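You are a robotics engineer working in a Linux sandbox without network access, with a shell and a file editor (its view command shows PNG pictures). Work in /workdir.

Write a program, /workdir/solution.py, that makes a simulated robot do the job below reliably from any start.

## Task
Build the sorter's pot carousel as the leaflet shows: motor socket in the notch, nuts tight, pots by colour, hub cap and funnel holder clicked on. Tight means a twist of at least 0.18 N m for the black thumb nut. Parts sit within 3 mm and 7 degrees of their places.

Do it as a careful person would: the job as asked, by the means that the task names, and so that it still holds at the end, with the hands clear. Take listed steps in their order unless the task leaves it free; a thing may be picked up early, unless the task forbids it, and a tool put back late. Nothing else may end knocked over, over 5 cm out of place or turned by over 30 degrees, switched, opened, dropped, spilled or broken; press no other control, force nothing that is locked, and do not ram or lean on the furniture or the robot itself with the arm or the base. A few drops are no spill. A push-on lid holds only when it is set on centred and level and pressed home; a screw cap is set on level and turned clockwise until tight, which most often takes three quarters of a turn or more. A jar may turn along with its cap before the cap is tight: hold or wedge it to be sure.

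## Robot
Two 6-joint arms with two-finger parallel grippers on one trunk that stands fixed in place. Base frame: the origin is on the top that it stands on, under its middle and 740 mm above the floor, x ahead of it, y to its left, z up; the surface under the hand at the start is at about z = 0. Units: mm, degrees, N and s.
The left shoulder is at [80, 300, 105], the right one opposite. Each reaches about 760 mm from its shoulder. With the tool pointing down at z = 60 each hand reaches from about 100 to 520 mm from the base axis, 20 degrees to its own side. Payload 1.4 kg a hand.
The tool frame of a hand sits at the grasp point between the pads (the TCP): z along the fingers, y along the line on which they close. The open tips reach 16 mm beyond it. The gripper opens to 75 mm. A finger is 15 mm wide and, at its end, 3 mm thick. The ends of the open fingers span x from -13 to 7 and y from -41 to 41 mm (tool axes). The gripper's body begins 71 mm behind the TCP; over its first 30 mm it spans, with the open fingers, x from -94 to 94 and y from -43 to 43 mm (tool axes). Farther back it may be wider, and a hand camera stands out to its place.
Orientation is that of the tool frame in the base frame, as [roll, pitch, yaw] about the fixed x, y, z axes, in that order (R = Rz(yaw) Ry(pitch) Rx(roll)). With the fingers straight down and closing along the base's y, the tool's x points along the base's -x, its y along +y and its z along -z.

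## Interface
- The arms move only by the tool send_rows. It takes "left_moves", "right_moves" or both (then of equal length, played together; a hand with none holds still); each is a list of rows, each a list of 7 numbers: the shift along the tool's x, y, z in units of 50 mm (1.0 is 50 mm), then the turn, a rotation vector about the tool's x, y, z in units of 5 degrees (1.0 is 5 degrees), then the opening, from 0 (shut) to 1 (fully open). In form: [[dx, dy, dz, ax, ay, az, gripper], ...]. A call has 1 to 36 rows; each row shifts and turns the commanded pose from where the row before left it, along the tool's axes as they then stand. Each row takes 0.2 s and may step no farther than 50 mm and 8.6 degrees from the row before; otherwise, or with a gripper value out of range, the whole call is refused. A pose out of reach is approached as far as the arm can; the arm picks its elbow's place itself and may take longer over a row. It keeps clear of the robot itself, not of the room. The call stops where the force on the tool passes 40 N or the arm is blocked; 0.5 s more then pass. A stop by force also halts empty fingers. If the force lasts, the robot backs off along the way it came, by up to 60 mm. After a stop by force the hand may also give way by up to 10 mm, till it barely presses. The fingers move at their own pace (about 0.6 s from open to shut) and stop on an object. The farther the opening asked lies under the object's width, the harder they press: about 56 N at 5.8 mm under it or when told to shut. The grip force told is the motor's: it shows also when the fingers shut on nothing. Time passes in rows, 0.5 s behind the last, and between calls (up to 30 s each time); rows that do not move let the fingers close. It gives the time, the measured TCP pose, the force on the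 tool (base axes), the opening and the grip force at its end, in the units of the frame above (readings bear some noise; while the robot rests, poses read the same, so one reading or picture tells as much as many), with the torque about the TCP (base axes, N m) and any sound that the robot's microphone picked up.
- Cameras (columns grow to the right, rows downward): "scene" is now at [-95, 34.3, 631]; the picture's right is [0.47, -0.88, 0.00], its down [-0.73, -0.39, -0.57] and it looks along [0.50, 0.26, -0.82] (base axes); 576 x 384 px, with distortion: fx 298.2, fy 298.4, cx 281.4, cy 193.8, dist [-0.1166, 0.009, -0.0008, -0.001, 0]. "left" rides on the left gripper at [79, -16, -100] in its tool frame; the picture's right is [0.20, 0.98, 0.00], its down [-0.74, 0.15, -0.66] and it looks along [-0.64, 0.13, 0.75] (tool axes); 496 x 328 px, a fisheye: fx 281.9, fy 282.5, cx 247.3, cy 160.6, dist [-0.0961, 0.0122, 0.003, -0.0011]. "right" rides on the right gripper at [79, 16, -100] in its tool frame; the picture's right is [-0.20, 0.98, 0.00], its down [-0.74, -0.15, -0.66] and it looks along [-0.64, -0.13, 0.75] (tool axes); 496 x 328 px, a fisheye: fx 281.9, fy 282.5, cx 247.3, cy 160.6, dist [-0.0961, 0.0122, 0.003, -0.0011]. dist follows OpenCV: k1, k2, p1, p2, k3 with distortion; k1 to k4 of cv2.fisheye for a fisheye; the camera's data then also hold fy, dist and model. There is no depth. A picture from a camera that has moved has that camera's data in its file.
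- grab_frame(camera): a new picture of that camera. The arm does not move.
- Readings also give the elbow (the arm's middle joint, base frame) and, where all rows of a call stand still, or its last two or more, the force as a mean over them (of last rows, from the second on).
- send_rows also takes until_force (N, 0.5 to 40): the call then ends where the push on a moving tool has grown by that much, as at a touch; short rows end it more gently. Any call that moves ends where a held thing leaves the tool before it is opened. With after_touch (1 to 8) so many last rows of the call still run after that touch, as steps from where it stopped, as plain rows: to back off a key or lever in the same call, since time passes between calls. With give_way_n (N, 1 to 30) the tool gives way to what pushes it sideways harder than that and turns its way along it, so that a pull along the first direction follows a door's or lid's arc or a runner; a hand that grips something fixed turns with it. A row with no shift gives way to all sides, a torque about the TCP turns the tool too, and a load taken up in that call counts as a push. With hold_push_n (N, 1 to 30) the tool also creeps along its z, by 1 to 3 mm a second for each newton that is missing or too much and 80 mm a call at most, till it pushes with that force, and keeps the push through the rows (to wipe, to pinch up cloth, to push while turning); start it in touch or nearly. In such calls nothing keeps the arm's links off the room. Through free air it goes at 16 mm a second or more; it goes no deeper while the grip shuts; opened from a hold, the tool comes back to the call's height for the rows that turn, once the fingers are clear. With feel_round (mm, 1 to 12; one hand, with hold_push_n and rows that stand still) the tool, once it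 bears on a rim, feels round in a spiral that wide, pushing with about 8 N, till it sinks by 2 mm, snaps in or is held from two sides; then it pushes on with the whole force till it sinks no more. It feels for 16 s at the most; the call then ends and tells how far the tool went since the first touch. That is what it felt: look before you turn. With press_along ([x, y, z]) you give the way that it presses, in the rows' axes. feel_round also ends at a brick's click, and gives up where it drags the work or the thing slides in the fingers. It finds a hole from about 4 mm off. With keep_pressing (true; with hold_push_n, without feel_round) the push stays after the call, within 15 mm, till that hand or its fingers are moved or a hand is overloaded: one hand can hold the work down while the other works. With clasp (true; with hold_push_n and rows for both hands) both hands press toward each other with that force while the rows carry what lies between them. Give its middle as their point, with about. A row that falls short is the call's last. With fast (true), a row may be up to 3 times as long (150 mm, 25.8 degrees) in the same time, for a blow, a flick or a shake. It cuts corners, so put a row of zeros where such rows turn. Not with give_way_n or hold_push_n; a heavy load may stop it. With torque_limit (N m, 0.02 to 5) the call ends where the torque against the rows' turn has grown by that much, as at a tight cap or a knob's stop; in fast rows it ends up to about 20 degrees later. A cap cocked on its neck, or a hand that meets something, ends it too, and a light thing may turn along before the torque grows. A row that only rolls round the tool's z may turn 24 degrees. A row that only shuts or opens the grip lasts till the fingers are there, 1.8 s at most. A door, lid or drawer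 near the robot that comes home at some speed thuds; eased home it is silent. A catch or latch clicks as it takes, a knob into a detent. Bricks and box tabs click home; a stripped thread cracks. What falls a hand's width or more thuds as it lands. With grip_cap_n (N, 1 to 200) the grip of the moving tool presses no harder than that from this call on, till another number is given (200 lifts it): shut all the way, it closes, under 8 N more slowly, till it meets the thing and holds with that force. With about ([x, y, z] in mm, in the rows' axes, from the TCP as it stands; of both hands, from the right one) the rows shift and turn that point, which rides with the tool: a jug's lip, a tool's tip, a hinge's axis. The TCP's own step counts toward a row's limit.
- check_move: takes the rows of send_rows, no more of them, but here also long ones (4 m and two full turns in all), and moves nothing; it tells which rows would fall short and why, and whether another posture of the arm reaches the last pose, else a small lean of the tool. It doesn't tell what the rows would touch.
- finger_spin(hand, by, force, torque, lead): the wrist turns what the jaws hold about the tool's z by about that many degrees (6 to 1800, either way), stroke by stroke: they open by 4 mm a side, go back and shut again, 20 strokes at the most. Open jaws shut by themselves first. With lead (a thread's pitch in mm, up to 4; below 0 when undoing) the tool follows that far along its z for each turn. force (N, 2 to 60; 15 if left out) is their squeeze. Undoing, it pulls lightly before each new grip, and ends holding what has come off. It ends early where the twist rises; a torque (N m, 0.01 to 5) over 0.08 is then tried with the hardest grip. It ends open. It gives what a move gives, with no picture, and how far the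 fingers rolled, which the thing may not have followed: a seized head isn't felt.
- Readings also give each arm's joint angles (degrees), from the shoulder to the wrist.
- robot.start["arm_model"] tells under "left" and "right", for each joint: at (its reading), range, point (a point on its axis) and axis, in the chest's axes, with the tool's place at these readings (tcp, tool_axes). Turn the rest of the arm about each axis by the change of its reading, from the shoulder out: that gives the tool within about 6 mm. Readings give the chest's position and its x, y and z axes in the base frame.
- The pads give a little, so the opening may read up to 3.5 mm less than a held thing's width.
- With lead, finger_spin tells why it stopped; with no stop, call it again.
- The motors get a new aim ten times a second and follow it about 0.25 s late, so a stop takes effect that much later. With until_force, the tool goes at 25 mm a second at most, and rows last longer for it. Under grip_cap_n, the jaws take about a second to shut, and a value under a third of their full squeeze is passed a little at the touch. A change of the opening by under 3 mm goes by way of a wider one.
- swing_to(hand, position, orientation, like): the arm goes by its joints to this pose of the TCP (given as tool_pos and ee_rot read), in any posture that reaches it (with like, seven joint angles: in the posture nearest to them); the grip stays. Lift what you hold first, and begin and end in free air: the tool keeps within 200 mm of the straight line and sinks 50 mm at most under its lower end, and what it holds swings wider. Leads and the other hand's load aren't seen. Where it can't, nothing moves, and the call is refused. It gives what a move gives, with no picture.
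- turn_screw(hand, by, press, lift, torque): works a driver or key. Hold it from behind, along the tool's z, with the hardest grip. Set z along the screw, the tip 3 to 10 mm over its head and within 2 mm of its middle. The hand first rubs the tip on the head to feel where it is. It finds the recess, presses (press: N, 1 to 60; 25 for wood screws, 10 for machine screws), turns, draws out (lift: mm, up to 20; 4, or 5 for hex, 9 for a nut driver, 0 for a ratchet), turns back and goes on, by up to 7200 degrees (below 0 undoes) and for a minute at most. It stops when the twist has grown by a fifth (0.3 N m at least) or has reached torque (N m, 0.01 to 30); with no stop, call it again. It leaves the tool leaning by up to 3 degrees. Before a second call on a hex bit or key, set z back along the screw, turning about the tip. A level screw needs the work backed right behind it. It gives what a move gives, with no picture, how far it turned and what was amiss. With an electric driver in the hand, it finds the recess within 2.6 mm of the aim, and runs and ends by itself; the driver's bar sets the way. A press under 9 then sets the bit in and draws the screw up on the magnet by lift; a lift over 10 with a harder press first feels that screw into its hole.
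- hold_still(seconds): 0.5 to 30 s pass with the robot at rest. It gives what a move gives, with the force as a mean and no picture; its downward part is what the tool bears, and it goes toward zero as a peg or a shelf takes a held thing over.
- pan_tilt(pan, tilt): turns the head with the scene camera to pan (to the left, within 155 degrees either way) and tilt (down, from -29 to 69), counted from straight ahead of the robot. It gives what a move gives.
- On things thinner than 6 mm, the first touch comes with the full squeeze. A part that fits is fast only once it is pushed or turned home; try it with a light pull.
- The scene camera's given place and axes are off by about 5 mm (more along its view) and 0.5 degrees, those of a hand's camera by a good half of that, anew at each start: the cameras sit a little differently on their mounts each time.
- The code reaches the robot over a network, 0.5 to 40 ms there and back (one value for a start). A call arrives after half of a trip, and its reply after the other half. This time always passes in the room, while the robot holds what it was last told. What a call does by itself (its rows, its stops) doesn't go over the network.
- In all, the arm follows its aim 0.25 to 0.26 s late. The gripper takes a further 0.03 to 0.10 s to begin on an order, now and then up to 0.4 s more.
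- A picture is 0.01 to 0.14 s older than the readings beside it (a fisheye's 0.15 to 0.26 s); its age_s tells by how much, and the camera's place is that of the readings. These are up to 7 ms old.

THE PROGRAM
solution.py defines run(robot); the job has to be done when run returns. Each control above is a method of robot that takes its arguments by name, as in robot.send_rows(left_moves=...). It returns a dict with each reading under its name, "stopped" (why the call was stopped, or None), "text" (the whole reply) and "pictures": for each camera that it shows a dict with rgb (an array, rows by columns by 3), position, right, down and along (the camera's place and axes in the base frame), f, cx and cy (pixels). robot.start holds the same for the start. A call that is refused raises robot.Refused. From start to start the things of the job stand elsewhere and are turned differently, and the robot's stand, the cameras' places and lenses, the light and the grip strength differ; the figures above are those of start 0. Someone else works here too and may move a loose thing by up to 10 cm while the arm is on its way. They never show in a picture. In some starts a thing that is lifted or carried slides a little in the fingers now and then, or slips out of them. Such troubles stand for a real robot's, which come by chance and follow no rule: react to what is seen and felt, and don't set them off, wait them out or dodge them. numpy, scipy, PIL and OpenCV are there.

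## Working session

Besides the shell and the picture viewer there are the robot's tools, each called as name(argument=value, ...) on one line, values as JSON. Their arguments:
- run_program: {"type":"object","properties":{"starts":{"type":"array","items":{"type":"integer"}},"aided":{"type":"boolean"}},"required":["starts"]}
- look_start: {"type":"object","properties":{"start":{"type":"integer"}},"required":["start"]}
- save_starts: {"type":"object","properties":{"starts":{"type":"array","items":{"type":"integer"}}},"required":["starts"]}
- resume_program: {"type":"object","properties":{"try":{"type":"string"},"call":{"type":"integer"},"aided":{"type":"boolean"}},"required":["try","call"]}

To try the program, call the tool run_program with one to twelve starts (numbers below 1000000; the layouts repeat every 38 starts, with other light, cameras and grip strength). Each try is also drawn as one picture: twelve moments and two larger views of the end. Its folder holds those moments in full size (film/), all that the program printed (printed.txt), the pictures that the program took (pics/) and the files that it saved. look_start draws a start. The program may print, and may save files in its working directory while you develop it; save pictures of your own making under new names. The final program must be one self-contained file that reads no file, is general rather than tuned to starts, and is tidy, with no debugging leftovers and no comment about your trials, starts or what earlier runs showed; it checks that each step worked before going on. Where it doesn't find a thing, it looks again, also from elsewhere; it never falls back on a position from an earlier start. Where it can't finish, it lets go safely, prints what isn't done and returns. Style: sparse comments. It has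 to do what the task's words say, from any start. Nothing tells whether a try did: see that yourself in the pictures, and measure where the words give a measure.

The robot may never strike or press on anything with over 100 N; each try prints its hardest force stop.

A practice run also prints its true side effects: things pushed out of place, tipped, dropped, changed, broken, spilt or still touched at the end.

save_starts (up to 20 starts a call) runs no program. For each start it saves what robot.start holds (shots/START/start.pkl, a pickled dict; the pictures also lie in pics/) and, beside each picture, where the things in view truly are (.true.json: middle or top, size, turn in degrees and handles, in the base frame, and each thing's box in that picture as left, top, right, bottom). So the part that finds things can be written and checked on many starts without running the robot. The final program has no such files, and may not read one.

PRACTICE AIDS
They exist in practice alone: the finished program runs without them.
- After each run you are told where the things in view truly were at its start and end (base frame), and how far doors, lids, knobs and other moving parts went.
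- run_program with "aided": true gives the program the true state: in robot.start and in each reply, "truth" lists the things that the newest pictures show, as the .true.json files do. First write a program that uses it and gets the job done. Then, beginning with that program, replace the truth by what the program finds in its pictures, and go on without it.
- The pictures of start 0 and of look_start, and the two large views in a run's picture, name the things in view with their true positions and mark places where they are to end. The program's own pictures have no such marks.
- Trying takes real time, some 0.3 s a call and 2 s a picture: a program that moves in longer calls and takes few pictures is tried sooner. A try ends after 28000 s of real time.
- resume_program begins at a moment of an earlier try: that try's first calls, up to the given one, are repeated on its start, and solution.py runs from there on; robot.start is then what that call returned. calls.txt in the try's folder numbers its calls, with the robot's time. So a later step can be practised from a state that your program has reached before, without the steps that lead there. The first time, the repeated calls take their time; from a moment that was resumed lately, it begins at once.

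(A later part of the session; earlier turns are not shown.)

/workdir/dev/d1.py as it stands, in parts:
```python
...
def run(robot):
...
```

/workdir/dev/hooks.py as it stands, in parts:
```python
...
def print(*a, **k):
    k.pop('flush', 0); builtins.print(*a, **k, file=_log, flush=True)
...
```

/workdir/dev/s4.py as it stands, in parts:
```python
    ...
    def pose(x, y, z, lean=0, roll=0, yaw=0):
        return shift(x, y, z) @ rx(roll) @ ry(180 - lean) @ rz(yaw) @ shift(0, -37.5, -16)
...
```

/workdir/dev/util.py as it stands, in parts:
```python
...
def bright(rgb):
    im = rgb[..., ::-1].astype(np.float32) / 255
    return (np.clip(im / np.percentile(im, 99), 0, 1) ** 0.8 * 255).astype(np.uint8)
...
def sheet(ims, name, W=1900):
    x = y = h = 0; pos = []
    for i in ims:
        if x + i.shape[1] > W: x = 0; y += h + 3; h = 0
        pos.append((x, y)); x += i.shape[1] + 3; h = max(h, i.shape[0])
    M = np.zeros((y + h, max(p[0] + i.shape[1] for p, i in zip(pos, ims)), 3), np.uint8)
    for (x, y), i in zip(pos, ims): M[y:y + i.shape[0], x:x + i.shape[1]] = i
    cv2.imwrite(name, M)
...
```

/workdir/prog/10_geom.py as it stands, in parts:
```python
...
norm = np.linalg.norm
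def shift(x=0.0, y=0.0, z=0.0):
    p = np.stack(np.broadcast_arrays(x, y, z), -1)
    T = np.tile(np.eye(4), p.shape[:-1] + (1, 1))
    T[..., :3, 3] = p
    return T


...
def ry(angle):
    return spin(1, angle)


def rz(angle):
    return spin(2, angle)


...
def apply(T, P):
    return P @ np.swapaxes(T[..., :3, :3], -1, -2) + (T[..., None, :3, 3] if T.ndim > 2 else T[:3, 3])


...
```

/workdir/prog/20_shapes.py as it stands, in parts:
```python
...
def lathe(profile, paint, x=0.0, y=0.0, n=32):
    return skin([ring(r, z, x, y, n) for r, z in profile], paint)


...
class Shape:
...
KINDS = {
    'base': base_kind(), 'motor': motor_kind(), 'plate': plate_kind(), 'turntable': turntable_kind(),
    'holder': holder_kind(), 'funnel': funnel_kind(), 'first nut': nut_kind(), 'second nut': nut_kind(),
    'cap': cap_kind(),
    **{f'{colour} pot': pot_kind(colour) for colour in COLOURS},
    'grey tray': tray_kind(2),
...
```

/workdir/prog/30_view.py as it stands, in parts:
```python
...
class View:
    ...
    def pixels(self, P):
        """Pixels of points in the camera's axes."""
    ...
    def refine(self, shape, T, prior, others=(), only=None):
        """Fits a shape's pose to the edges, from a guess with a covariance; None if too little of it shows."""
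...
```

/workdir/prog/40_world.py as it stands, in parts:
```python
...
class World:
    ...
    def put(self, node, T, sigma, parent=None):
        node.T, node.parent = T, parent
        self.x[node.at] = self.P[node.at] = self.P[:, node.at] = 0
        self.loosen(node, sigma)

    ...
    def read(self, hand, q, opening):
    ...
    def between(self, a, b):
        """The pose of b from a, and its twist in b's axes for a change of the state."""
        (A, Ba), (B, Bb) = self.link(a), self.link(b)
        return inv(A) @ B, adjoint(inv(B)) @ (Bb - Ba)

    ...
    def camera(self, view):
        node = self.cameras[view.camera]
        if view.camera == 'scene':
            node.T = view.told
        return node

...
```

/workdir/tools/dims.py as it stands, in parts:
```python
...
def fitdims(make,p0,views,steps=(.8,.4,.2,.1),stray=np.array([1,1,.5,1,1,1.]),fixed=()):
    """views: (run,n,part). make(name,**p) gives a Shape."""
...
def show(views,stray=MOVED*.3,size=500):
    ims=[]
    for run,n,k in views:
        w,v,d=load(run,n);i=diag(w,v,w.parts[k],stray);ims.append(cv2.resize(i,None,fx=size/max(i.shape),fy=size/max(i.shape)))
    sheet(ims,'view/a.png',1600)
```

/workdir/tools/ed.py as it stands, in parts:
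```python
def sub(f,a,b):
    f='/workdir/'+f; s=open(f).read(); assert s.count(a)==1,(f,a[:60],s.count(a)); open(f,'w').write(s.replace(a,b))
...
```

```bash
cd /workdir && cat prog/70_job.py
```

```text
# ---------------------------------------------------------------- picking and placing

UP = np.array([0, 0, 1.0])
SLID, MOVED = np.array([4, 1, 4, 3, 8, 3.0]), np.array([6, 6, 0.5, 0.3, 0.3, 8])
SEARCH = [(0, 0)] * 3 + [(r * np.cos(a), r * np.sin(a)) for r, n in ((0.8, 5), (1.6, 7)) for a in np.arange(n) * 2 * np.pi / n + r]
STEP = 7.5


class Job:
    def __init__(self, robot):
        self.robot, self.world = robot, World()
        take_readings(self.world, robot.start)
        self.arms = {hand: Arm(robot, self.world, hand) for hand in SIDE}
        self.finger_views = dict.fromkeys(SIDE, 0)

    def picture(self, camera):
        return View(camera, self.robot.grab_frame(camera=camera)['pictures'][camera])

    def look(self, hand, *wanted):
        """Takes a picture and corrects the estimate by all that is near. Gives the parts that were seen."""
        world, view = self.world, self.picture(hand)
        held = world.held(hand)
        if held:
            world.loosen(held, 0.03 * SLID)
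        elif self.finger_views[hand] < 4:
            self.finger_views[hand] += world.see_fingers(view)
        back = inv(world.pose(world.camera(view)))
        away = {p: norm(apply(back @ world.pose(p), p.kind.shape.middle)) for p in world.known() if not p.kind.rough}
        near = sorted((p for p in away if away[p] < 330 or p in wanted), key=lambda p: away[p] / p.kind.shape.radius)
        strays = {p: (SLID, p) if p is held else (MOVED, world.parts['base'] if p.done else p) for p in wanted}
        return [p for p in near if p.parent not in SIDE or p is held if world.see(view, p, *strays.get(p, ()))]

    def load(self, hand):
        part = self.world.held(hand)
        if part:
            balls = solid_balls(part.kind.solids)
            return np.c_[apply(self.world.between(hand, part)[0], balls[:, :3]), balls[:, 3]]

    def travel(self, hand, q, settle=False):
        arm = self.arms[hand]
        if arm.adrift:
            arm.swing(arm.aim)
        way = Room(self.world, hand).path(arm.q, q, max(arm.opening, self.world.opening[hand]), self.load(hand))
        if way is None:
            raise Trouble('no clear way')
        if not (arm.settle(way, tries=1) if settle else arm.send(arm.glide(way), rest=2)):
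            raise Trouble('the arm was stopped')

    def park(self, hand):
        if np.abs(self.arms[hand].q - PARKED).max() > 5:
            self.travel(hand, PARKED)

    def over(self, hand, tool, rise):
        """Readings about so far over a tool pose, as far as the joints allow."""
        room, opening = Room(self.world, hand), max(self.arms[hand].opening, self.world.opening[hand])
        poses = np.array([shift(0, 0, k * rise * up) @ tool @ shift(0, 0, -k * rise * (1 - up))
                          for k in (1, 0.8, 0.6, 0.4) for up in (0.5, 1, 0)])
        q = np.clip(room.joints(poses), LOW + 4, HIGH - 4)
        q = q[np.isfinite(q).all(1)]
        if not len(q):
            raise Trouble('a pose is out of reach')
        gap = np.min(room.clearance(q, opening, self.load(hand)), 0)
        return q[np.argmax(np.minimum(gap, 18) - 0.2 * np.arange(len(q)))]

    def vantage(self, hand, point, azimuths=range(0, 360, 30), far=90):
        """The cost and the readings of the easiest posture that gives the hand's camera a good view of a point."""
        room = Room(self.world, hand)
        azimuth, lean, more = (a.ravel() for a in np.meshgrid(azimuths, (-15, 0, 15, 30, 45), (0, 40, 90)))
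        back = far + more
        q = room.joints(shift(*point) @ rz(azimuth) @ ry(180 - lean) @ shift(0.47 * back - 32, 0, -back))
        cost = strain(q) + np.abs(lean) / 30 + more / 40
        ok = np.isfinite(cost)
        if ok.any():
            cost[ok] += np.where(np.min(room.clearance(q[ok], 75, self.load(hand)), 0) > 20, 0, np.inf)
        return cost.min(), q[np.argmin(cost)]

    def reach(self, hand, tool, tolerance=1.5, pace=0.4):
        """Goes straight to a tool pose nearby."""
        arm, now = self.arms[hand], self.world.pose(hand)
        step = untwist(inv(now) @ tool)
        way = [self.world.joints(hand, now @ twist(step * k)) for k in ([1] if norm(step[:3]) < 25 else [0.5, 1])]
        if not arm.settle(way, pace, tolerance):
            raise Trouble('the arm was stopped')

    def approach(self, part, hand, grasp, opening):
        """Brings the open fingers round a part, with a look at each stage."""
        world, arm = self.world, self.arms[hand]
        self.park('left' if hand == 'right' else 'right')
        arm.opening = opening
        self.travel(hand, self.over(hand, world.pose(part) @ grasp, 75))
        if part not in self.look(hand, part):
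            raise Trouble(f'the {part.name} is not where it was')
        self.travel(hand, self.over(hand, world.pose(part) @ grasp @ shift(0, 0, -22), 0), settle=True)
        if part not in self.look(hand, part):
            raise Trouble(f'the {part.name} is not where it was')
        self.reach(hand, world.pose(part) @ grasp, 1.0)
        self.look(hand, part)
        if norm(untwist(world.between(part, hand)[0] @ inv(grasp))[:3]) > 1.5:
            self.reach(hand, world.pose(part) @ grasp, 1.0)

    def pick(self, part, hand, grip, grasp):
        world, arm = self.world, self.arms[hand]
        self.approach(part, hand, grasp, min(grip.width + SPREAD, 75))
        arm.grip(0)
        self.trace('gripped', world.opening[hand], grip.width)
        if abs(world.opening[hand] + 1 - grip.width) > 3.5:
            arm.grip(min(grip.width + SPREAD, 75))
            raise Trouble(f'the fingers missed the {part.name}')
        world.attach(part, hand)
        world.loosen(part, (0.7, 1.5, 0.5, 1.5, 1, 1.5))
        world.centre(part, hand, grip.point)
        arm.send(arm.glide([self.over(hand, world.pose(hand), 40)], 0.5), rest=2)
        self.look(hand, part)

    def seat(self, part):
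        """The part that carries this one, and the place on it."""
        parts, name = self.world.parts, sort_of(part)
        host = parts[{'turntable': 'motor', 'cap': 'turntable', 'pot': 'turntable', 'funnel': 'holder'}.get(name, 'base')]
        seat = inv(SEATS.get(host.name, np.eye(4))) @ SEATS[part.name]
        if name == 'pot':
            seat = rz(-90 * np.round(heading(self.world.between(parts['base'], host)[0]) / 90)) @ seat
        return host, seat

    def best_turn(self, part, hand, goal, rise):
        """Of the yaws that look alike, the one that suits the arm best."""
        room, turns = Room(self.world, hand), np.arange(0, 360, 360 // (part.kind.turns or 72))
        tool = goal @ rz(turns) @ inv(self.world.between(hand, part)[0])
        q = [room.joints(T) for T in (tool, shift(0, 0, rise) @ tool, tool @ shift(0, 0, -22))]
        cost = strain(q[0]) + 0.3 * strain(q[1]) + 0.1 * strain(q[2])
        for k in range(3):
            ok = np.isfinite(cost)
            if ok.any():
                cost[ok] += squeeze(*room.clearance(q[k][ok], min(self.world.opening[hand] + SPREAD, 75))) * (0.3 if k else 1)
        if not np.isfinite(cost.min()):
            raise Trouble(f'the {part.name} cannot be set down as it is held')
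        if sort_of(part) == 'nut':
            cost = cost + 0.2 * sum(np.minimum(np.roll(cost, k), 4) for k in range(1, 13))
        return rz(turns[np.argmin(cost)])

    def place(self, part, hand, host, seat, gates):
        world, arm = self.world, self.arms[hand]
        seat = seat @ self.best_turn(part, hand, world.pose(host) @ seat, gates[0] + 6)

        def tool(height, aside=(0, 0)):
            return world.pose(host) @ seat @ shift(*aside, height) @ inv(world.between(hand, part)[0])

        def error():
            return untwist(inv(seat) @ world.between(host, part)[0])

        self.travel(hand, self.over(hand, tool(gates[0]), 45))
        self.look(hand, part, host)
        self.travel(hand, self.over(hand, tool(gates[0] + 14), 0), settle=True)
        self.look(hand, part, host)
        for gate in gates:
            for aside in SEARCH:
                q = world.joints(hand, tool(gate, aside))
                nod = np.eye(6)[1] / jacobian(hand, q, fk(hand, q)[:3, 3])[2, 1]
                arm.settle([q + 5 * nod], 0.4, 0.5)
                arm.send([arm.aim - k * nod + np.eye(6)[1] * FRICTION for k in (3, 6, 9)], rest=2)
                self.look(hand, part, host)
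                self.trace('gate', gate, aside, error())
                if error()[2] < gate - 1.5 or sort_of(part) == 'nut' and norm(error()[:2]) < 1.0 and error()[2] < gate + 0.3:
                    break
            else:
                raise Trouble(f'the {part.name} does not go in')
        if sort_of(part) == 'nut':
            return seat
        arm.send(arm.glide([world.joints(hand, tool(0))], 0.2), rest=1)
        self.trace('down', error())
        for force in (6, 12, 18, 24, 30, 36) if part.name in ('cap', 'holder') else (5,):
            q = world.joints(hand, tool(0))
            point = apply(fk(hand, q) @ inv(tool(0)) @ world.pose(host) @ seat, np.zeros(3))
            arm.send(np.linspace(arm.aim, arm.pushing(q, point, -force * UP), 4)[1:], rest=2)
            self.trace('press', force, error(), arm.q - q)
            if 'click' in arm.reply['text']:
                break
        arm.send(np.linspace(arm.aim, arm.pushing(q, point, -2 * UP), 4)[1:], rest=2)
        self.look(hand, part, host)
        self.trace('end', error())
        return seat

    def back_off(self, hand):
        world, arm = self.world, self.arms[hand]
        arm.opening = min(world.opening[hand] + SPREAD, 75) if arm.opening == 0 else arm.opening
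        arm.send([arm.q + arm.sag(arm.q)], rest=4)
        arm.send(arm.glide([self.over(hand, world.pose(hand) @ shift(0, 0, -22), 0)], 0.4), rest=2)

    def release(self, part, hand, host, T):
        self.world.put(part, T, (0.6, 0.6, 0.2, 0.3, 0.3, 1.0), host)
        self.back_off(hand)
        seen = part in self.look(hand, part)
        self.trace('released', seen, untwist(inv(T) @ self.world.between(host, part)[0]))
        return seen

    def free_turns(self, nut, hand, tool):
        """Which of these tool poses round a nut, given from its seat, are clear at both ends of its thread."""
        room, free = Room(self.world, hand, [nut]), np.ones(len(tool), bool)
        for height in (0, 6):
            q = room.joints(self.world.pose(self.world.parts['base']) @ SEATS[nut.name] @ shift(0, 0, height) @ tool)
            free &= np.isfinite(strain(q)) & (slack(q) > 5) & (np.abs(q[:, 4] - 90) < 55)
            for opening in (25, 37):
                if free.any():
                    tips, rest = room.clearance(q[free], opening)
                    free[free] = (tips > 1.5) & (rest > 5)
        return free

    def stroke(self, nut, hand):
        """The tool poses, from a nut's seat, of the longest clockwise stroke that a hand can make; and its worth."""
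        best = (-np.inf, None)
        for lean in (0, 6, -6, 12, -12, 18, 24, 30, 36):
            tool = nut.kind.grips[0].pose(np.arange(360, 0, -STEP), lean)
            free = np.tile(self.free_turns(nut, hand, tool), 2)
            runs = [np.argmin(np.r_[free[k:k + 19], False]) for k in range(len(tool))]
            k = int(np.argmax(runs))
            worth = runs[k] * STEP / (1 + abs(lean) / 25)
            if runs[k] > 3 and worth > best[0]:
                best = worth, np.roll(tool, -k, 0)[:runs[k]]
        return best

    def sweep(self, hand, poses, **options):
        """Goes through tool poses that lie a step apart."""
        arm, way = self.arms[hand], np.array([self.world.joints(hand, T) for T in poses])
        lead = 0.8 * FRICTION * np.clip(np.diff([arm.q, *way], axis=0) / 0.2, -1, 1)
        return arm.send([q + arm.sag(q) + d for q, d in zip(way, lead)], rest=1, **options)

    def start_nut(self, nut, hand):
        """Gives a nut that is held on its stud the first turn, and lets go."""
        world, base = self.world, self.world.parts['base']
        now = inv(SEATS[nut.name]) @ world.between(base, nut)[0]
        tool = rz(heading(now) - STEP * np.arange(1, 13)) @ inv(world.between(hand, nut)[0])
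        count = np.argmin(np.r_[self.free_turns(nut, hand, tool), False])
        if count:
            self.sweep(hand, world.pose(base) @ SEATS[nut.name] @ shift(0, 0, now[2, 3] - 2) @ tool[:count])
        self.look(hand, nut, base)
        self.trace('started', count, untwist(inv(SEATS[nut.name]) @ world.between(base, nut)[0]))
        return self.release(nut, hand, base, SEATS[nut.name] @ shift(0, 0, 5.5))

    def tighten(self, nut, hand):
        world, base, seat = self.world, self.world.parts['base'], SEATS[nut.name]
        plans = {h: self.stroke(nut, h) for h in SIDE}
        hand = max(SIDE, key=lambda h: plans[h][0] * (1.5 if h == hand else 1))
        arm, tool = self.arms[hand], plans[hand][1]
        if tool is None:
            raise Trouble(f'no hand can turn the {nut.name}')
        self.trace('stroke', hand, len(tool) * STEP, plans[hand][0])
        self.approach(nut, hand, tool[0], 37)
        turned = stops = 0
        for k in range(150):
            height = (inv(seat) @ world.between(base, nut)[0])[2, 3]
            poses = world.pose(base) @ seat @ shift(0, 0, max(height, 0)) @ tool
            arm.grip(0)
            if abs(world.opening[hand] - 24.5) > 3.5:
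                raise Trouble(f'the fingers missed the {nut.name}')
            through = self.sweep(hand, shift(0, 0, -0.5) @ poses[1:], torque_limit=0.25)
            at = int(np.argmin(norm(poses[:, :3, :3] - world.pose(hand)[:3, :3], axis=(1, 2))))
            turned, stops = turned + at * STEP, 0 if through else stops + 1
            self.trace('turn', k, at, turned, height, world.opening[hand], arm.aim - arm.q, arm.reply[hand + '_ft_torque'])
            arm.grip(37)
            world.put(nut, seat @ shift(0, 0, max(height - at * STEP / 360, 0)), (0.1, 0.1, 0.3, 0.1, 0.1, 0.1), base)
            world.loosen(base, (0.7, 0.7, 0.02, 0.02, 0.02, 0.7))
            if stops >= 2:
                break
            self.sweep(hand, poses[:at + 1][::-1])
            if k % 2 == 0 or stops:
                self.look(hand, nut, base)
                self.sweep(hand, [world.pose(base) @ seat @ shift(0, 0, max(height, 0)) @ tool[0]])
        self.back_off(hand)
        self.look(hand, nut, base)
        self.trace('tight', untwist(inv(seat) @ world.between(base, nut)[0]))

    def fit(self, part):
        world = self.world
        host, seat = self.seat(part)
        hand, grip, grasp, stop, cost = next_leg(world, part, world.pose(host) @ seat)
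        self.trace('leg', part.name, hand, cost, stop is not None)
        self.pick(part, hand, grip, grasp)
        if stop is not None:
            T = self.place(part, hand, None, stop, [4])
            self.release(part, hand, None, T)
            return self.fit(part)
        seat = self.place(part, hand, host, seat, GATES[sort_of(part)])
        if sort_of(part) == 'nut':
            self.start_nut(part, hand)
            checkpoint(self, 'tighten')
            self.tighten(part, hand)
        else:
            self.release(part, hand, host, seat)
        part.done = True
```

```bash
cd /workdir && cat dev/hooks.py dev/util.py dev/d1.py dev/e2.py dev/e4.py dev/s1.py tools/surv.py tools/replay.py tools/dims.py tools/ed.py tools/lib.py mk go
```

```text
import traceback, builtins
_log = open('log.txt', 'w')
def print(*a, **k):
    k.pop('flush', 0); builtins.print(*a, **k, file=_log, flush=True)
class Spy:
    def __init__(s, robot): s.r, s.n, s.start, s.Refused, s.truth, s.last = robot, 0, robot.start, robot.Refused, {}, None
    def __getattr__(s, name):
        f = getattr(s.r, name)
        def call(**kw):
            s.n += 1; r = f(**kw); s.last = r
            if r.get('stopped'): print('   STOP', s.n, name, r['stopped'][:200])
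            extra = [l for l in r['text'].split('\n') if not l.startswith(('left_', 'right_', 'time', 'chest', 'head pan', 'left joints allow', 'right joints allow')) and l.strip()]
            if extra and name not in ('grab_frame', 'check_move'): print('   TEXT', s.n, name, ' | '.join(extra)[:300])
            if name == 'grab_frame': s.truth = true_poses(r.get('truth')); s.raw = r.get('truth')
            return r
        return call
def dump(job):
    w = job.world; nm = lambda p: p if p is None or isinstance(p, str) else ('@' + p.name)
    nodes = lambda d: {k: (n.T, nm(n.parent), n.done) for k, n in d.items()}
    return dict(x=w.x.copy(), P=w.P.copy(), q=dict(w.q), opening=dict(w.opening), parts=nodes(w.parts), cameras=nodes(w.cameras), feet=nodes(w.feet),
                arms={h: (a.aim, a.bias, a.opening, a.adrift) for h, a in job.arms.items()} if hasattr(job, 'arms') else None, fv=getattr(job, 'finger_views', None), n=job.robot.n)
def undump(w, d, job=None):
    w.x, w.P, w.q, w.opening = d['x'].copy(), d['P'].copy(), dict(d['q']), dict(d['opening'])
    for g in ('parts', 'cameras', 'feet'):
        for k, (T, p, done) in d[g].items():
            n = getattr(w, g)[k]; n.T, n.done = T, done; n.parent = w.parts[p[1:]] if p and p[0] == '@' else p
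    if job:
        for h, v in d['arms'].items(): a = job.arms[h]; a.aim, a.bias, a.opening, a.adrift = v
        job.finger_views = d['fv']; job.robot.n = d['n']
    return w
def checkpoint(job, tag):
    pickle.dump(dump(job), open(f'ck{job.robot.n}.pkl', 'wb')); print(f'CK {job.robot.n} {tag}  t={job.robot.last["time"] if job.robot.last and "time" in job.robot.last else 0} cpu={time.process_time():.0f}')
def _trace(job, *a): print(f'[{job.robot.n}]', *[np.round(x, 2) if isinstance(x, (float, tuple)) else x for x in a], flush=True)
Job.trace = _trace
_picture, _look, _see = Job.picture, Job.look, World.see
LAST = {}
def picture(job, camera):
    data = job.robot.grab_frame(camera=camera)['pictures'][camera]
    LAST['v'] = v = View(camera, data); LAST['s'] = []
    pickle.dump(dict(state=dump(job), camera=camera, data=data, truth=job.robot.raw), open(f'v{job.robot.n}.pkl', 'wb'))
    return v
def see(w, view, part, *a, **k):
    f = _see(w, view, part, *a, **k)
    if f: LAST['s'].append(f'{part.name.replace(" ", "")[:6]}{"*" if w.P[part.at, part.at].trace() > 3 else ""} {f.score:.2f}/{f.surprise:.0f}')
    return f
def look(job, hand, *wanted, **k):
    seen = _look(job, hand, *wanted, **k); w = job.world; out = ''
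    for p in wanted:
        if p is None: continue
        if p not in seen: out += f' MISSED {p.name}'
        elif p.name in job.robot.truth and 'nut' not in p.name:
            e = untwist(inv(job.robot.truth[p.name]) @ w.pose(p)); out += f' {p.name[:6]}~{(w.pose(p) @ np.r_[p.kind.shape.middle, 1] - job.robot.truth[p.name] @ np.r_[p.kind.shape.middle, 1])[:3].round(1)}'
    print(f'  look {job.robot.n} {hand[0]}', ', '.join(LAST['s']), out)
    cv2.imwrite(f'o{job.robot.n:03d}.jpg', overlay(w, LAST['v'], 2, str(job.robot.n), [p for p in w.known() if p in seen or p in wanted]))
    return seen
Job.picture, Job.look, World.see = picture, look, see
def resume(robot, run, n):
    import glob
    job = Job(Spy(robot)); d = pickle.load(open((glob.glob(f'/workdir/runs/{run:03d}_*/ck{n}.pkl') + glob.glob(f'/workdir/runs/{run:03d}_*/v{n}.pkl'))[0], 'rb'))
    undump(job.world, d.get('state', d), job); return job


import pickle, time, os, sys
np.set_printoptions(precision=2, suppress=True, linewidth=170)
TRUE = {'carousel base': ('base', (-25, 0, -93.5)), 'stepper motor': ('motor', (0, 3.5, -48.5)), 'motor plate': ('plate', (0, 0, -3)),
        'black thumb nut': ('nut', (0, 0, -7)), 'hub cap': ('cap', (0, 0, -8)), 'turntable': ('turntable', (0, 0, -11)),
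        'funnel holder': ('holder', (34.4, 0, -10)), 'feed funnel': ('funnel', (0, 0, -23)),
        'grey pot tray': ('grey tray', (0, 0, -5)), 'white motor tray': ('white tray', (0, 0, -20)), 'shirt basket': ('basket', (0, 0, -40)),
        'carousel leaflet': ('leaflet', (0, 0, 0)), **{f'{c} sorting pot': (f'{c} pot', (0, 0, -18)) for c in COLOURS}}
def true_poses(truth):
    out = {}
    for t in truth or []:
        if t['name'] not in TRUE: continue
        n, off = TRUE[t['name']]
        if n == 'nut': n = 'second nut' if 'first nut' in out else 'first nut'
        T = shift(*t['centre']) @ rz(t['yaw'] + (90 if 'tray' in n else 0)) @ shift(*off)
        if n == 'leaflet': T = shift(t['centre'][0] - 96, t['centre'][1], 0) @ rz(t['yaw'] + 90) @ ry(27)
        if n == 'funnel' and t.get('tilt', 0) > 3: T = shift(*t['centre']) @ rz(t['yaw']) @ ry(t['tilt']) @ shift(*off)
        out[n] = T
    return out
def bright(rgb):
    im = rgb[..., ::-1].astype(np.float32) / 255
    return (np.clip(im / np.percentile(im, 99), 0, 1) ** 0.8 * 255).astype(np.uint8)
def overlay(w, v, sc=2, label='', parts=None):
    im = cv2.resize(bright(v.rgb), None, fx=sc, fy=sc, interpolation=cv2.INTER_CUBIC)
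    for p in parts or w.known():
        T = w.between(w.camera(v), p)[0]
        P, a, pa = v.outline(p.kind.shape, T, w.scene(v, [p]), most=int(np.clip(900 * p.kind.shape.radius / norm(T[:3, 3]), 25, 300)))
        for u in v.pixels(apply(T, P)):
            cv2.circle(im, (int((u[0] + .5) * sc * 16 - 8), int((u[1] + .5) * sc * 16 - 8)), 10, (255, 0, 255), -1, cv2.LINE_AA, 4)
    cv2.putText(im, label, (3, 14), 0, .5, (0, 0, 0), 3); cv2.putText(im, label, (3, 14), 0, .5, (0, 255, 255))
    return im
def sheet(ims, name, W=1900):
    x = y = h = 0; pos = []
    for i in ims:
        if x + i.shape[1] > W: x = 0; y += h + 3; h = 0
        pos.append((x, y)); x += i.shape[1] + 3; h = max(h, i.shape[0])
    M = np.zeros((y + h, max(p[0] + i.shape[1] for p, i in zip(pos, ims)), 3), np.uint8)
    for (x, y), i in zip(pos, ims): M[y:y + i.shape[0], x:x + i.shape[1]] = i
    cv2.imwrite(name, M)
def qfine(r, hand):
    q = np.delete(r[hand + '_joint angles'], 2); p = fk(hand, q)[:3, 3]; J = jacobian(hand, q, p)[:3]
    return q + J.T @ np.linalg.solve(J @ J.T + 2 * np.eye(3), r[hand + '_tool_pos'] - p)
def all_truth(n):
    import json, glob
    seen = {}; nuts = []
    for f in sorted(glob.glob(f'/workdir/shots/{n % 38}/pics/*.true.json')):
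        t = json.load(open(f))
        for x in (t if isinstance(t, list) else t['things']):
            if 'nut' in x['name']:
                if all(norm(np.subtract(x['centre'], o['centre'])) > 8 for o in nuts): nuts.append(x)
            else: seen[x['name']] = x
    TP = true_poses([*seen.values(), *nuts]); y = TP['plate'][1, 3]
    TP.setdefault('white tray', TP['plate'] @ rz(90) @ shift(8, -35, -12))
    TP.setdefault('grey tray', TP['turntable'] @ rz(90) @ shift(-38, -42, -4))
    TP.setdefault('basket', shift(340, y - 334, 0)); TP.setdefault('leaflet', shift(515, y + 238, 0) @ ry(27))
    return TP
def layout_of(robot):
    T = true_poses(robot.start['truth'])['base']
    return min(range(38), key=lambda n: norm(all_truth(n)['base'] - T))
def run(robot):
    job = Job(Spy(robot)); w = job.world; P = w.parts
    for k, T in all_truth(layout_of(robot)).items(): w.put(w.parts[k], T, (2, 2, .3, .1, .1, 2))
    w.put(P['leaflet'], shift(515, w.pose(P['leaflet'])[1, 3], 0) @ ry(27), np.ones(6))
    for h, a in job.arms.items(): a.swing(a.q + [0, -6, -10, -3, 0, 0]); a.send([], rest=1); job.look(h)
    for h in SIDE: job.park(h)
    mid = lambda k: apply(w.pose(P[k]), P[k].kind.shape.middle)
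    hand = min(SIDE, key=lambda h: job.vantage(h, mid('funnel'))[0])
    todo = [('plate', range(0, 360, 30), 90)] + [('motor', [a - 15, a, a + 15], 90) for a in (-90, 0, 90)] + [('funnel', [a - 20, a, a + 20], f) for a, f in ((-80, 60), (0, 100), (0, 30), (80, 50))] + [('white tray', range(0, 360, 30), 200), ('first nut', range(0, 360, 30), 60)]
    for k, az, far in todo:
        c, q = job.vantage(hand, mid(k), az, far)
        if not np.isfinite(c): print('none', k, az); continue
        try: job.travel(hand, q)
        except Trouble as e: print(e); continue
        print(k, az, far); job.look(hand)
LAYOUT = 33
def run(robot):
    job = Job(Spy(robot)); w = job.world
    for k, T in all_truth(LAYOUT).items(): w.put(w.parts[k], T, (2, 2, .3, .1, .1, 2))
    for h, a in job.arms.items(): a.swing(a.q + [0, -6, -10, -3, 0, 0]); a.send([], rest=1); job.look(h)
    for name in SEATS:
        checkpoint(job, name)
        try: job.fit(w.parts[name])
        except Trouble as e: print('TROUBLE', e); break
    checkpoint(job, 'end')
def run(robot):
    job = resume(robot, RUN, CALL); w = job.world
    for name in SEATS:
        if w.parts[name].done: continue
        checkpoint(job, name)
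        try: job.fit(w.parts[name])
        except Trouble as e: print('TROUBLE', e); break
        except Exception: traceback.print_exc(); break
    checkpoint(job, 'end')
def run(robot):
    job = Job(Spy(robot)); w = job.world; out = []; t0 = time.time()
    def shot(cam):
        d = job.robot.grab_frame(camera=cam)['pictures'][cam]
        out.append(dict(state=dump(job), camera=cam, data=d, truth=job.robot.raw))
    for h, a in job.arms.items(): a.swing(a.q + [0, -6, -10, -3, 0, 0])
    for pan in (50, 10, -30):
        job.robot.pan_tilt(pan=pan, tilt=52); shot('scene')
    for h, a in job.arms.items(): shot(h); a.swing(PARKED)
    for pan in (-30, 10, 50):
        job.robot.pan_tilt(pan=pan, tilt=52); shot('scene')
    pickle.dump(out, open('survey.pkl', 'wb')); print('real', t0, time.time())
exec(open('/workdir/tools/replay.py').read().replace('__main__','x'))
def survey(n):
    f=sorted(glob.glob(f'/workdir/runs/*_start{n}/survey.pkl'))[-1]
    return pickle.load(open(f,'rb'))
exec(open('/workdir/tools/lib.py').read())
src=open('/workdir/dev/hooks.py').read();exec(src[src.index('def dump'):src.index('def checkpoint')])
def load(run,n):
    d=pickle.load(open(glob.glob(f'/workdir/runs/{run:03d}_*/v{n}.pkl')[0],'rb'));w=undump(World(),d['state'])
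    return w,View(d['camera'],d['data']),d
def diag(w,v,p,stray=np.zeros(6),sc=4):
    T,B=w.between(w.camera(v),p);R=np.kron(np.eye(2),p.T[:3,:3])
    others=w.scene(v,[p])
    f=v.refine(p.kind.shape,T,B@w.P@B.T+R.T@np.diag(np.square(stray))@R+.02*np.eye(6),others)
    if f is None: print(p.name,'not in view');return np.zeros((9,9,3),np.uint8)
    P,al,pa=v.outline(p.kind.shape,f.T,others);uv,n,J=v.traces(f.T,P,al);d,s,keyed=v.match(uv,n,pa,.8)
    hit=ramp(np.abs(d),1.8,.8)*ramp(s,.08,.3)
    print(p.name,f'score {f.score:.2f} surprise {f.surprise:.1f} n {f.count}',untwist(inv(T)@f.T),{PAINTS[a]+'/'+PAINTS[b]:(int(m.sum()),round(float(hit[m].mean()),2)) for a,b in {tuple(sorted(x)) for x in pa} for m in [(np.sort(pa,1)==(a,b)).all(1)]})
    lo=np.maximum(uv.min(0)-12,0).astype(int);hi=(uv.max(0)+12).astype(int);sc=min(sc*2,max(2,int(800/max(hi-lo))))
    im=cv2.resize(bright(v.rgb)[lo[1]:hi[1],lo[0]:hi[0]],None,fx=sc,fy=sc,interpolation=cv2.INTER_CUBIC)
    for u,h in zip(uv,hit): cv2.circle(im,tuple((((u-lo+.5)*sc-.5)*16).astype(int)),20,(0,int(255*h),int(255*(1-h))),-1,cv2.LINE_AA,4)
    return im
if __name__=='__main__' and len(sys.argv)>3:
    ims=[]
    for n in sys.argv[2].split(','):
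        w,v,d=load(int(sys.argv[1]),int(n))
        ims+=[diag(w,v,w.parts[k],eval(sys.argv[4]) if len(sys.argv)>4 else np.zeros(6)) for k in sys.argv[3].split(',')]
    sheet(ims,'view/a.png',1700)
def ck(run,n): return undump(World(),pickle.load(open(glob.glob(f'/workdir/runs/{run:03d}_*/ck{n}.pkl')[0],'rb')))
def views(run,ns,name='view/a.png',sc=.62):
    sheet([cv2.resize(cv2.imread(glob.glob(f'/workdir/runs/{run:03d}_*/o{n:03d}.jpg')[0]),None,fx=sc,fy=sc,interpolation=cv2.INTER_AREA) for n in ns],name)
exec(open('/workdir/tools/replay.py').read().replace('__main__','x'))
def fitdims(make,p0,views,steps=(.8,.4,.2,.1),stray=np.array([1,1,.5,1,1,1.]),fixed=()):
    """views: (run,n,part). make(name,**p) gives a Shape."""
    D=[]
    for run,n,k in views:
        w,v,d=load(run,n);p=w.parts[k];T,B=w.between(w.camera(v),p)
        D.append([k,v,T,B@w.P@B.T+np.diag(stray**2),w.scene(v,[p]),T])
    def cost(p,keep=False):
        tot=0
        for e in D:
            k,v,T,prior,others,last=e;sh=make(k,**p)
            if keep: f=v.refine(sh,T,prior,others)
            else: f=Fit(v,T,untwist(inv(T)@last),prior,lambda y:v.outline(sh,T@twist(y),others),1.2)
            if f is None or f.count==0: continue
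            if keep: e[5]=f.T
            P,al,pa=v.outline(sh,f.T,others);uv,n,J=v.traces(f.T,P,al);d,s,keyed=v.match(uv,n,pa,.8)
            tot+=np.mean(np.exp(-d**2/.6)*ramp(s,.05,.3))-.004*f.surprise
        return tot/len(D)
    p=dict(p0);cost(p,True)
    for st in steps:
        for rep in range(2):
            best=cost(p)
            for key in p:
                if key in fixed: continue
                for sg in (1,-1):
                    moved=False
                    while True:
                        t={**p,key:p[key]+sg*st};c=cost(t)
                        if c>best+1e-4: p,best,moved=t,c,True
                        else: break
                    if moved: break
            cost(p,True)
        print(st,round(best,3),{k:round(x,2) for k,x in p.items()},flush=True)
    return p
def show(views,stray=MOVED*.3,size=500):
    ims=[]
    for run,n,k in views:
        w,v,d=load(run,n);i=diag(w,v,w.parts[k],stray);ims.append(cv2.resize(i,None,fx=size/max(i.shape),fy=size/max(i.shape)))
    sheet(ims,'view/a.png',1600)
def sub(f,a,b):
    f='/workdir/'+f; s=open(f).read(); assert s.count(a)==1,(f,a[:60],s.count(a)); open(f,'w').write(s.replace(a,b))
def between(f,a,z,b):
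    """replace from the start of a up to (not including) z"""
    f='/workdir/'+f; s=open(f).read(); assert s.count(a)==1,(f,a,s.count(a)); i=s.index(a); j=s.index(z,i+len(a)) if z else len(s); open(f,'w').write(s[:i]+b+s[j:])
import glob,pickle,json,time,sys
for _f in sorted(glob.glob('/workdir/prog/*.py')): exec(compile(open(_f).read(),_f,'exec'))
exec(compile(open('/workdir/dev/util.py').read(),'util','exec'))
#!/bin/bash
# ./mk  -> final ; ./mk NAME -> with dev hooks and dev/NAME.py
cd /workdir
if [ -z "$1" ]; then cat prog/*.py > solution.py; else (cat prog/*.py dev/util.py; for n in "$@"; do echo; cat dev/$n.py; done) > solution.py; fi
python3 -c "import ast;ast.parse(open('solution.py').read())" && wc -l solution.py
#!/bin/bash
# ./go RUN CALL [NAME] : dev build that resumes
cd /workdir; ./mk hooks ${3:-e4}; echo "RUN, CALL = $1, $2" >> solution.py
```

```bash
cd /workdir && for d in runs/024_*; do echo $d; grep -v TEXT $d/log.txt | cut -c1-170; done
```

```text
runs/024_start47
  look 3 l base* 0.88/2 
  look 6 r  
plate range(0, 360, 30) 90
  look 10 r motor* 0.82/1, plate* 0.90/2, holder* 0.99/1 
none motor [-105, -90, -75]
motor [-15, 0, 15] 90
  look 13 r motor* 0.71/1, plate* 0.88/1 
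motor [75, 90, 105] 90
  look 15 r motor* 0.68/2, plate* 0.74/0, holder* 0.98/1 
funnel [-100, -80, -60] 60
  look 18 r plate 0.86/0, holder* 0.84/1 
funnel [-20, 0, 20] 100
  look 21 r holder* 1.00/2 
funnel [-20, 0, 20] 30
  look 23 r  
funnel [60, 80, 100] 50
  look 26 r plate 0.74/0, holder* 0.97/0 
white tray range(0, 360, 30) 200
  look 28 r motor* 0.84/0, firstn* 0.94/0 
first nut range(0, 360, 30) 60
  look 30 r motor 0.69/1, plate 0.78/0, holder 0.81/0 
runs/024_start55
  look 3 l turnta* 0.95/1, cap* 0.96/0 
  look 6 r  
plate range(0, 360, 30) 90
  look 10 r base* 0.83/2, motor* 0.79/1, plate* 0.75/2, holder* 0.98/0 
motor [-105, -90, -75] 90
  look 12 r motor 0.83/2, plate 0.87/1, holder* 0.97/1, funnel* 0.63/4, firstn* 0.89/1, second* 0.97/0 
motor [-15, 0, 15] 90
  look 14 r base* 0.81/1, motor 0.83/1, plate 0.71/0, firstn* 0.95/1 
motor [75, 90, 105] 90
  look 16 r motor 0.83/0, plate 0.83/1, holder 0.97/1, second* 0.98/1 
funnel [-100, -80, -60] 60
  look 19 r firstn* 0.81/1 
funnel [-20, 0, 20] 100
  look 21 r holder 0.99/1, funnel* 0.68/5 
funnel [-20, 0, 20] 30
  look 23 r plate 0.90/1, holder 0.98/0, funnel* 0.62/2 
funnel [60, 80, 100] 50
  look 25 r plate 0.88/1, motor 0.76/0, holder 0.96/1, funnel* 0.66/1, firstn* 0.77/0 
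white tray range(0, 360, 30) 200
  look 27 r motor 0.83/1 
first nut range(0, 360, 30) 60
  look 29 r motor 0.71/0, plate 0.94/1, second* 0.88/2 
runs/024_start62
  look 3 l turnta* 0.97/2 
  look 6 r holder* 0.95/1 
plate range(0, 360, 30) 90
  look 10 r base* 0.78/2, motor* 0.87/1, plate* 0.77/1, holder* 0.96/0 
motor [-105, -90, -75] 90
  look 12 r motor 0.79/0, plate 0.91/1, firstn* 0.87/0, second* 0.94/0 
motor [-15, 0, 15] 90
  look 14 r base* 0.73/1, motor 0.82/4, plate 0.70/3, second* 0.97/1 
motor [75, 90, 105] 90
  look 16 r plate 0.81/0, motor 0.74/0, holder 0.97/0, firstn* 0.97/0 
none funnel [-100, -80, -60]
funnel [-20, 0, 20] 100
  look 18 r funnel* 0.67/0 
funnel [-20, 0, 20] 30
  look 20 r  
funnel [60, 80, 100] 50
  look 23 r holder 0.97/3, funnel* 0.63/2 
white tray range(0, 360, 30) 200
  look 25 r motor 0.83/1 
first nut range(0, 360, 30) 60
  look 27 r motor 0.67/2, plate 0.94/1, firstn* 0.93/0 
runs/024_start71
  look 3 l redpot* 0.86/2, bluepo* 0.82/2 
  look 6 r funnel* 0.84/0 
plate range(0, 360, 30) 90
  look 10 r plate* 0.90/2, motor* 0.72/1, holder* 0.96/1, funnel* 0.66/1, firstn* 0.93/0, second* 0.95/0 
none motor [-105, -90, -75]
motor [-15, 0, 15] 90
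  look 12 r motor* 0.78/2, firstn* 0.72/1, second* 0.82/0 
motor [75, 90, 105] 90
  look 15 r motor 0.80/1, plate 0.77/1, firstn* 0.87/1 
funnel [-100, -80, -60] 60
  look 18 r funnel* 0.88/1 
funnel [-20, 0, 20] 100
  look 20 r plate 0.94/1, holder 0.97/1, funnel* 0.69/1 
funnel [-20, 0, 20] 30
  look 22 r plate 0.96/3, holder 0.96/5, funnel* 0.69/3 
funnel [60, 80, 100] 50
  look 24 r plate 0.94/1, holder 0.91/0, funnel* 0.75/1 
white tray range(0, 360, 30) 200
  look 26 r  
first nut range(0, 360, 30) 60
  look 28 r motor 0.75/0, plate 0.96/1, holder 0.91/0, firstn* 0.87/0 
```

```bash
cd /workdir && python3 tools/ed.py; python3 - <<'E'
exec(open('tools/ed.py').read())
sub('tools/replay.py',"""def load(run,n):
    d=pickle.load(open(glob.glob(f'/workdir/runs/{run:03d}_*/v{n}.pkl')[0],'rb'))""","""def folder(run): return glob.glob(f'/workdir/runs/{run[0]:03d}_start{run[1]}' if isinstance(run,tuple) else f'/workdir/runs/{run:03d}_*')[0]
def load(run,n):
    d=pickle.load(open(f'{folder(run)}/v{n}.pkl','rb'))""")
sub('tools/replay.py',"glob.glob(f'/workdir/runs/{run:03d}_*/ck{n}.pkl')[0]","f'{folder(run)}/ck{n}.pkl'")
sub('tools/replay.py',"glob.glob(f'/workdir/runs/{run:03d}_*/o{n:03d}.jpg')[0]","f'{folder(run)}/o{n:03d}.jpg'")
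E
ls runs/024_start71 runs/024_start47
```

```text
runs/024_start47:
calls.txt
film
film.png
log.txt
o003.jpg
o006.jpg
o010.jpg
o013.jpg
o015.jpg
o018.jpg
o021.jpg
o023.jpg
o026.jpg
o028.jpg
o030.jpg
pics
printed.txt
solution.py
v10.pkl
v13.pkl
v15.pkl
v18.pkl
v21.pkl
v23.pkl
v26.pkl
v28.pkl
v3.pkl
v30.pkl
v6.pkl

runs/024_start71:
calls.txt
film
film.png
log.txt
o003.jpg
o006.jpg
o010.jpg
o012.jpg
o015.jpg
o018.jpg
o020.jpg
o022.jpg
o024.jpg
o026.jpg
o028.jpg
pics
printed.txt
solution.py
v10.pkl
v12.pkl
v15.pkl
v18.pkl
v20.pkl
v22.pkl
v24.pkl
v26.pkl
v28.pkl
v3.pkl
v6.pkl
```

```bash
cd /workdir && python3 - <<'E'
exec(open('tools/replay.py').read().replace('__main__','x'))
ims=[]
for s,ns in ((47,(18,21,23,26)),(62,(18,20,23)),(55,(19,21,23,25)),(71,(18,20,22,24))):
    for n in ns:
        w,v,d=load((24,s),n)
        T=w.between(w.camera(v),w.parts['funnel'])[0]
        c=v.pixels(apply(T,np.array([0,0,23.]))); r=int(min(282*48/norm(T[:3,3]),120))
        im=cv2.getRectSubPix(bright(v.rgb),(2*r,2*r),tuple(map(float,c)))
        ims.append(cv2.resize(im,(370,370),interpolation=cv2.INTER_CUBIC))
sheet(ims,'view/a.png',1500)
E
```

```text
(no output)
```

View /workdir/view/a.png

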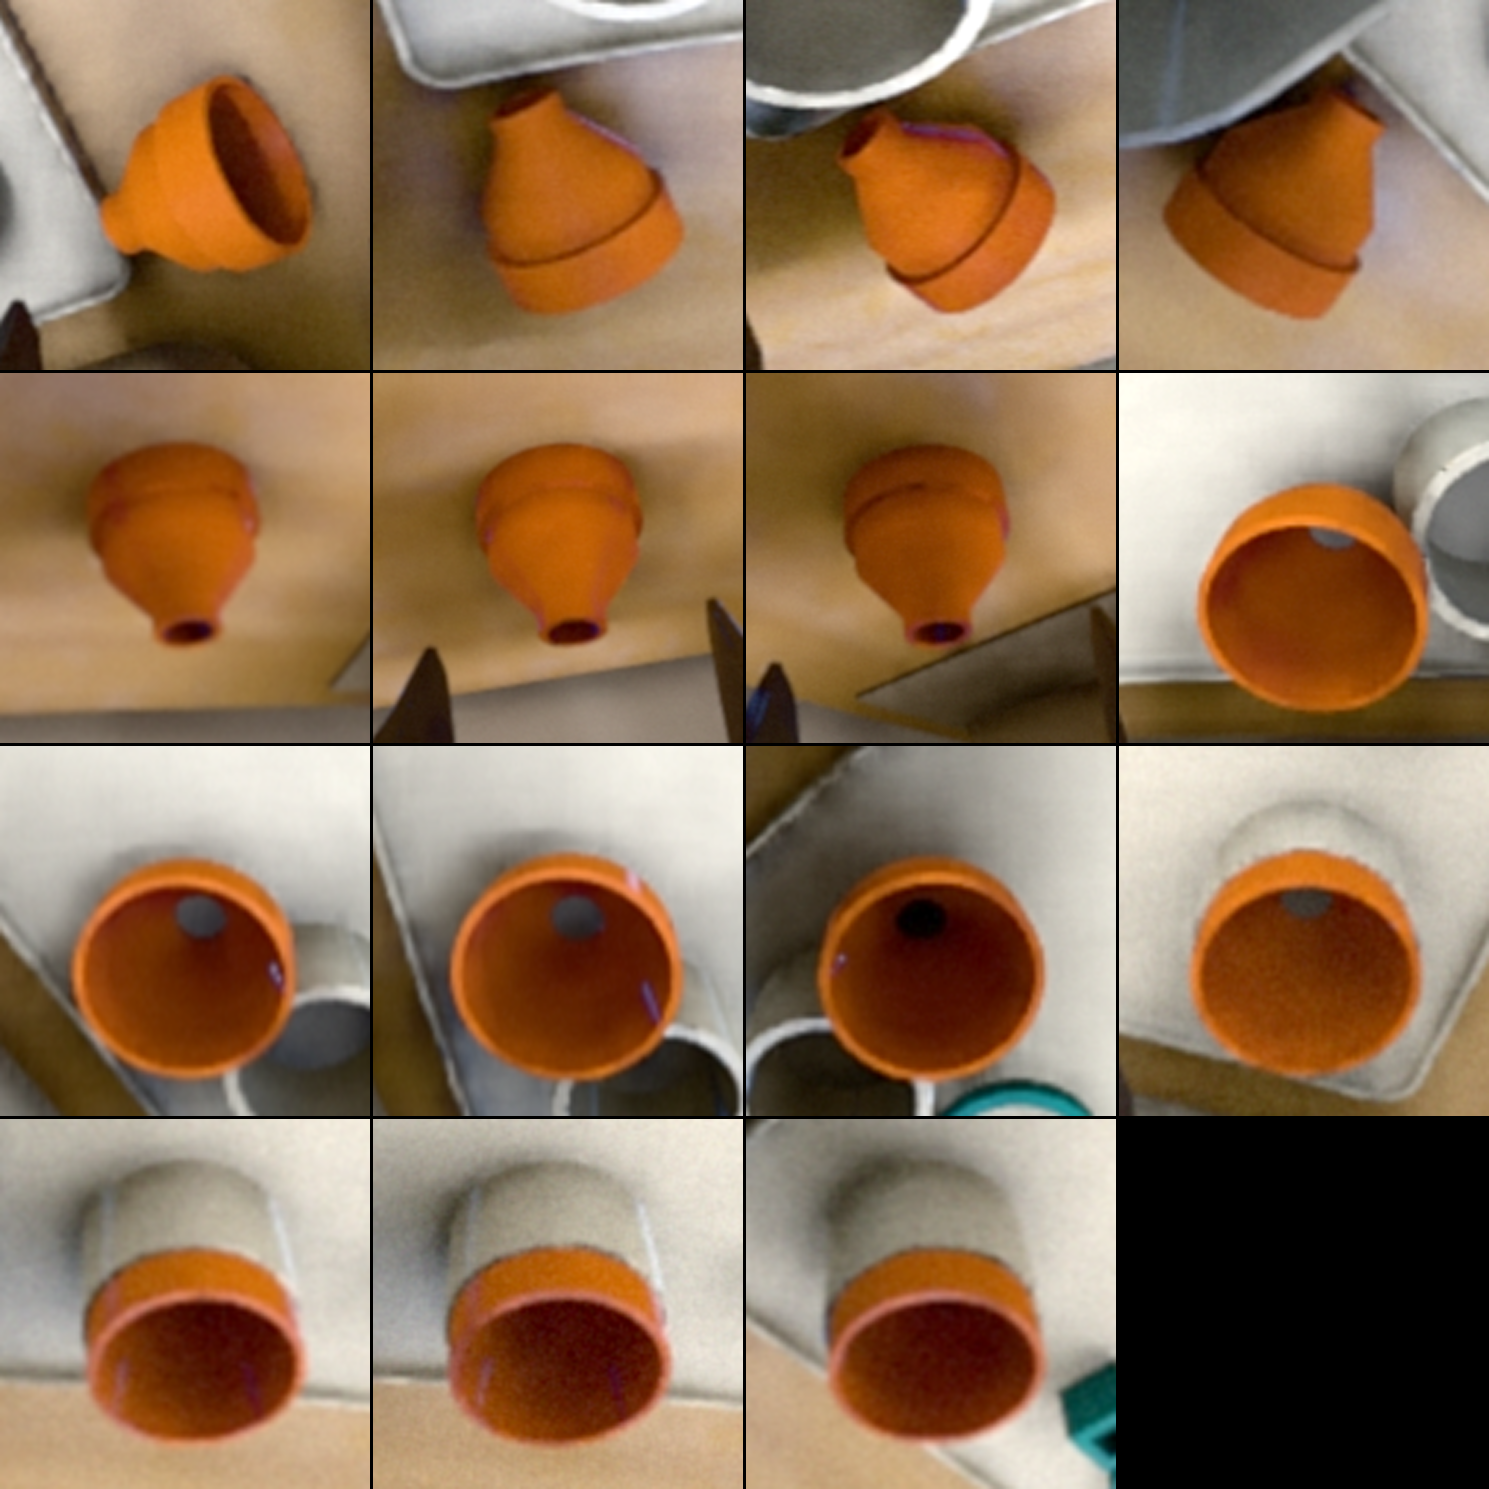

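```bash
cd /workdir && export OMP_NUM_THREADS=1 OPENBLAS_NUM_THREADS=1 && cat > /tmp/f1.py <<'E'
exec(open('tools/dims.py').read())
_load=load; CACHE={}
def load(run,n):
    w,v,d=_load(run,n)
    if run[1]==47:
        p=w.parts['funnel']; T0=w.pose(p); c=apply(T0,np.array([0,0,23.]))
        if run not in CACHE:
            best=[]
            for a in range(0,360,15):
                w.put(p,shift(*c)@rz(a)@ry(68)@shift(0,0,-23),(2,2,1,3,3,8))
                T,B=w.between(w.camera(v),p); f=v.refine(p.kind.shape,T,B@w.P@B.T)
                best.append((f.score if f else 0,a))
            CACHE[run]=max(best)[1]; print(sorted(best)[-3:])
        w.put(p,shift(*c)@rz(CACHE[run])@ry(68)@shift(0,0,-23),(2,2,1,3,3,8))
    return w,v,d
V=[((24,47),n,'funnel') for n in (18,21,23,26)]+[((24,62),n,'funnel') for n in (18,20,23)]+[((24,55),n,'funnel') for n in (21,23)]+[((24,71),n,'funnel') for n in (20,24)]
def make(k,ri,rs,z1,r2,z2,z3,ro,rin):
    return Shape([lathe([(ri,0),(rs,0),(rs,z1),(r2,z2),(r2,z3),(ro,z3),(ro,46),(rin,46),(r2-1.8,z2),(ri,z1),(ri,0)],'orange')])
p=fitdims(make,dict(ri=6,rs=7.5,z1=6,r2=21,z2=26,z3=34,ro=24,rin=22),V,steps=(1,.5,.25))
KINDS['funnel'].shape=make(0,**p)
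show(V,size=380)
E
time python3 /tmp/f1.py
```

```text
[(np.float64(0.532462158343868), 30), (np.float64(0.6748054435432287), 0), (np.float64(0.7068599474892305), 15)]
1 0.513 {'ri': 9, 'rs': 8.5, 'z1': 6, 'r2': 24, 'z2': 29, 'z3': 32, 'ro': 24, 'rin': 24}
0.5 0.543 {'ri': 9, 'rs': 8.5, 'z1': 6.0, 'r2': 23.5, 'z2': 29.5, 'z3': 32, 'ro': 24, 'rin': 24}
0.25 0.543 {'ri': 9.25, 'rs': 8.75, 'z1': 6.0, 'r2': 23.5, 'z2': 29.75, 'z3': 32.25, 'ro': 24, 'rin': 24}
funnel score 0.82 surprise 5.6 n 210 [-2.55 -1.44 -0.35  2.98  5.98 -1.67] {'none/orange': (161, 0.82), 'orange/orange': (44, 0.81)}
funnel score 0.73 surprise 1.0 n 148 [-0.5   1.01  0.46  1.39  2.58 -0.05] {'none/orange': (147, 0.74), 'orange/orange': (9, 0.88)}
funnel score 0.66 surprise 3.1 n 148 [-2.38 -0.73 -0.17  0.92  3.51 -0.94] {'none/orange': (168, 0.64), 'orange/orange': (11, 0.84)}
funnel score 0.61 surprise 3.7 n 155 [-1.69 -0.62 -0.14  2.45  4.91 -0.25] {'none/orange': (135, 0.64), 'orange/orange': (10, 0.82)}
funnel score 0.70 surprise 0.8 n 145 [ 1.32 -1.11 -1.32  0.11 -0.1  -1.05] {'none/orange': (129, 0.69), 'orange/orange': (11, 0.37)}
funnel score 0.70 surprise 0.7 n 231 [-1.7   0.67  0.18 -0.08  0.07  0.14] {'none/orange': (210, 0.71), 'orange/orange': (19, 0.17)}
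funnel score 0.76 surprise 2.7 n 205 [ 1.63 -0.4  -2.61  0.27 -0.31  0.13] {'none/orange': (185, 0.76), 'orange/orange': (14, 0.97)}
funnel score 0.73 surprise 5.0 n 204 [-1.01 -1.24  2.27 -0.56 -0.52  2.17] {'none/orange': (173, 0.72), 'orange/orange': (35, 0.52)}
funnel score 0.61 surprise 2.3 n 240 [ 0.44  0.95  1.22 -0.06 -0.44 -0.02] {'none/orange': (195, 0.63), 'orange/orange': (45, 0.36)}
funnel score 0.79 surprise 1.6 n 175 [-0.81  0.48 -1.1  -0.32 -0.08  0.08] {'none/orange': (133, 0.79), 'orange/orange': (42, 0.79)}
funnel score 0.77 surprise 1.3 n 181 [-0.44  0.15 -0.93 -0.25 -0.18 -0.5 ] {'none/orange': (138, 0.77), 'orange/orange': (44, 0.82)}
real	0m27.358s
user	0m27.082s
sys	0m0.629s
```

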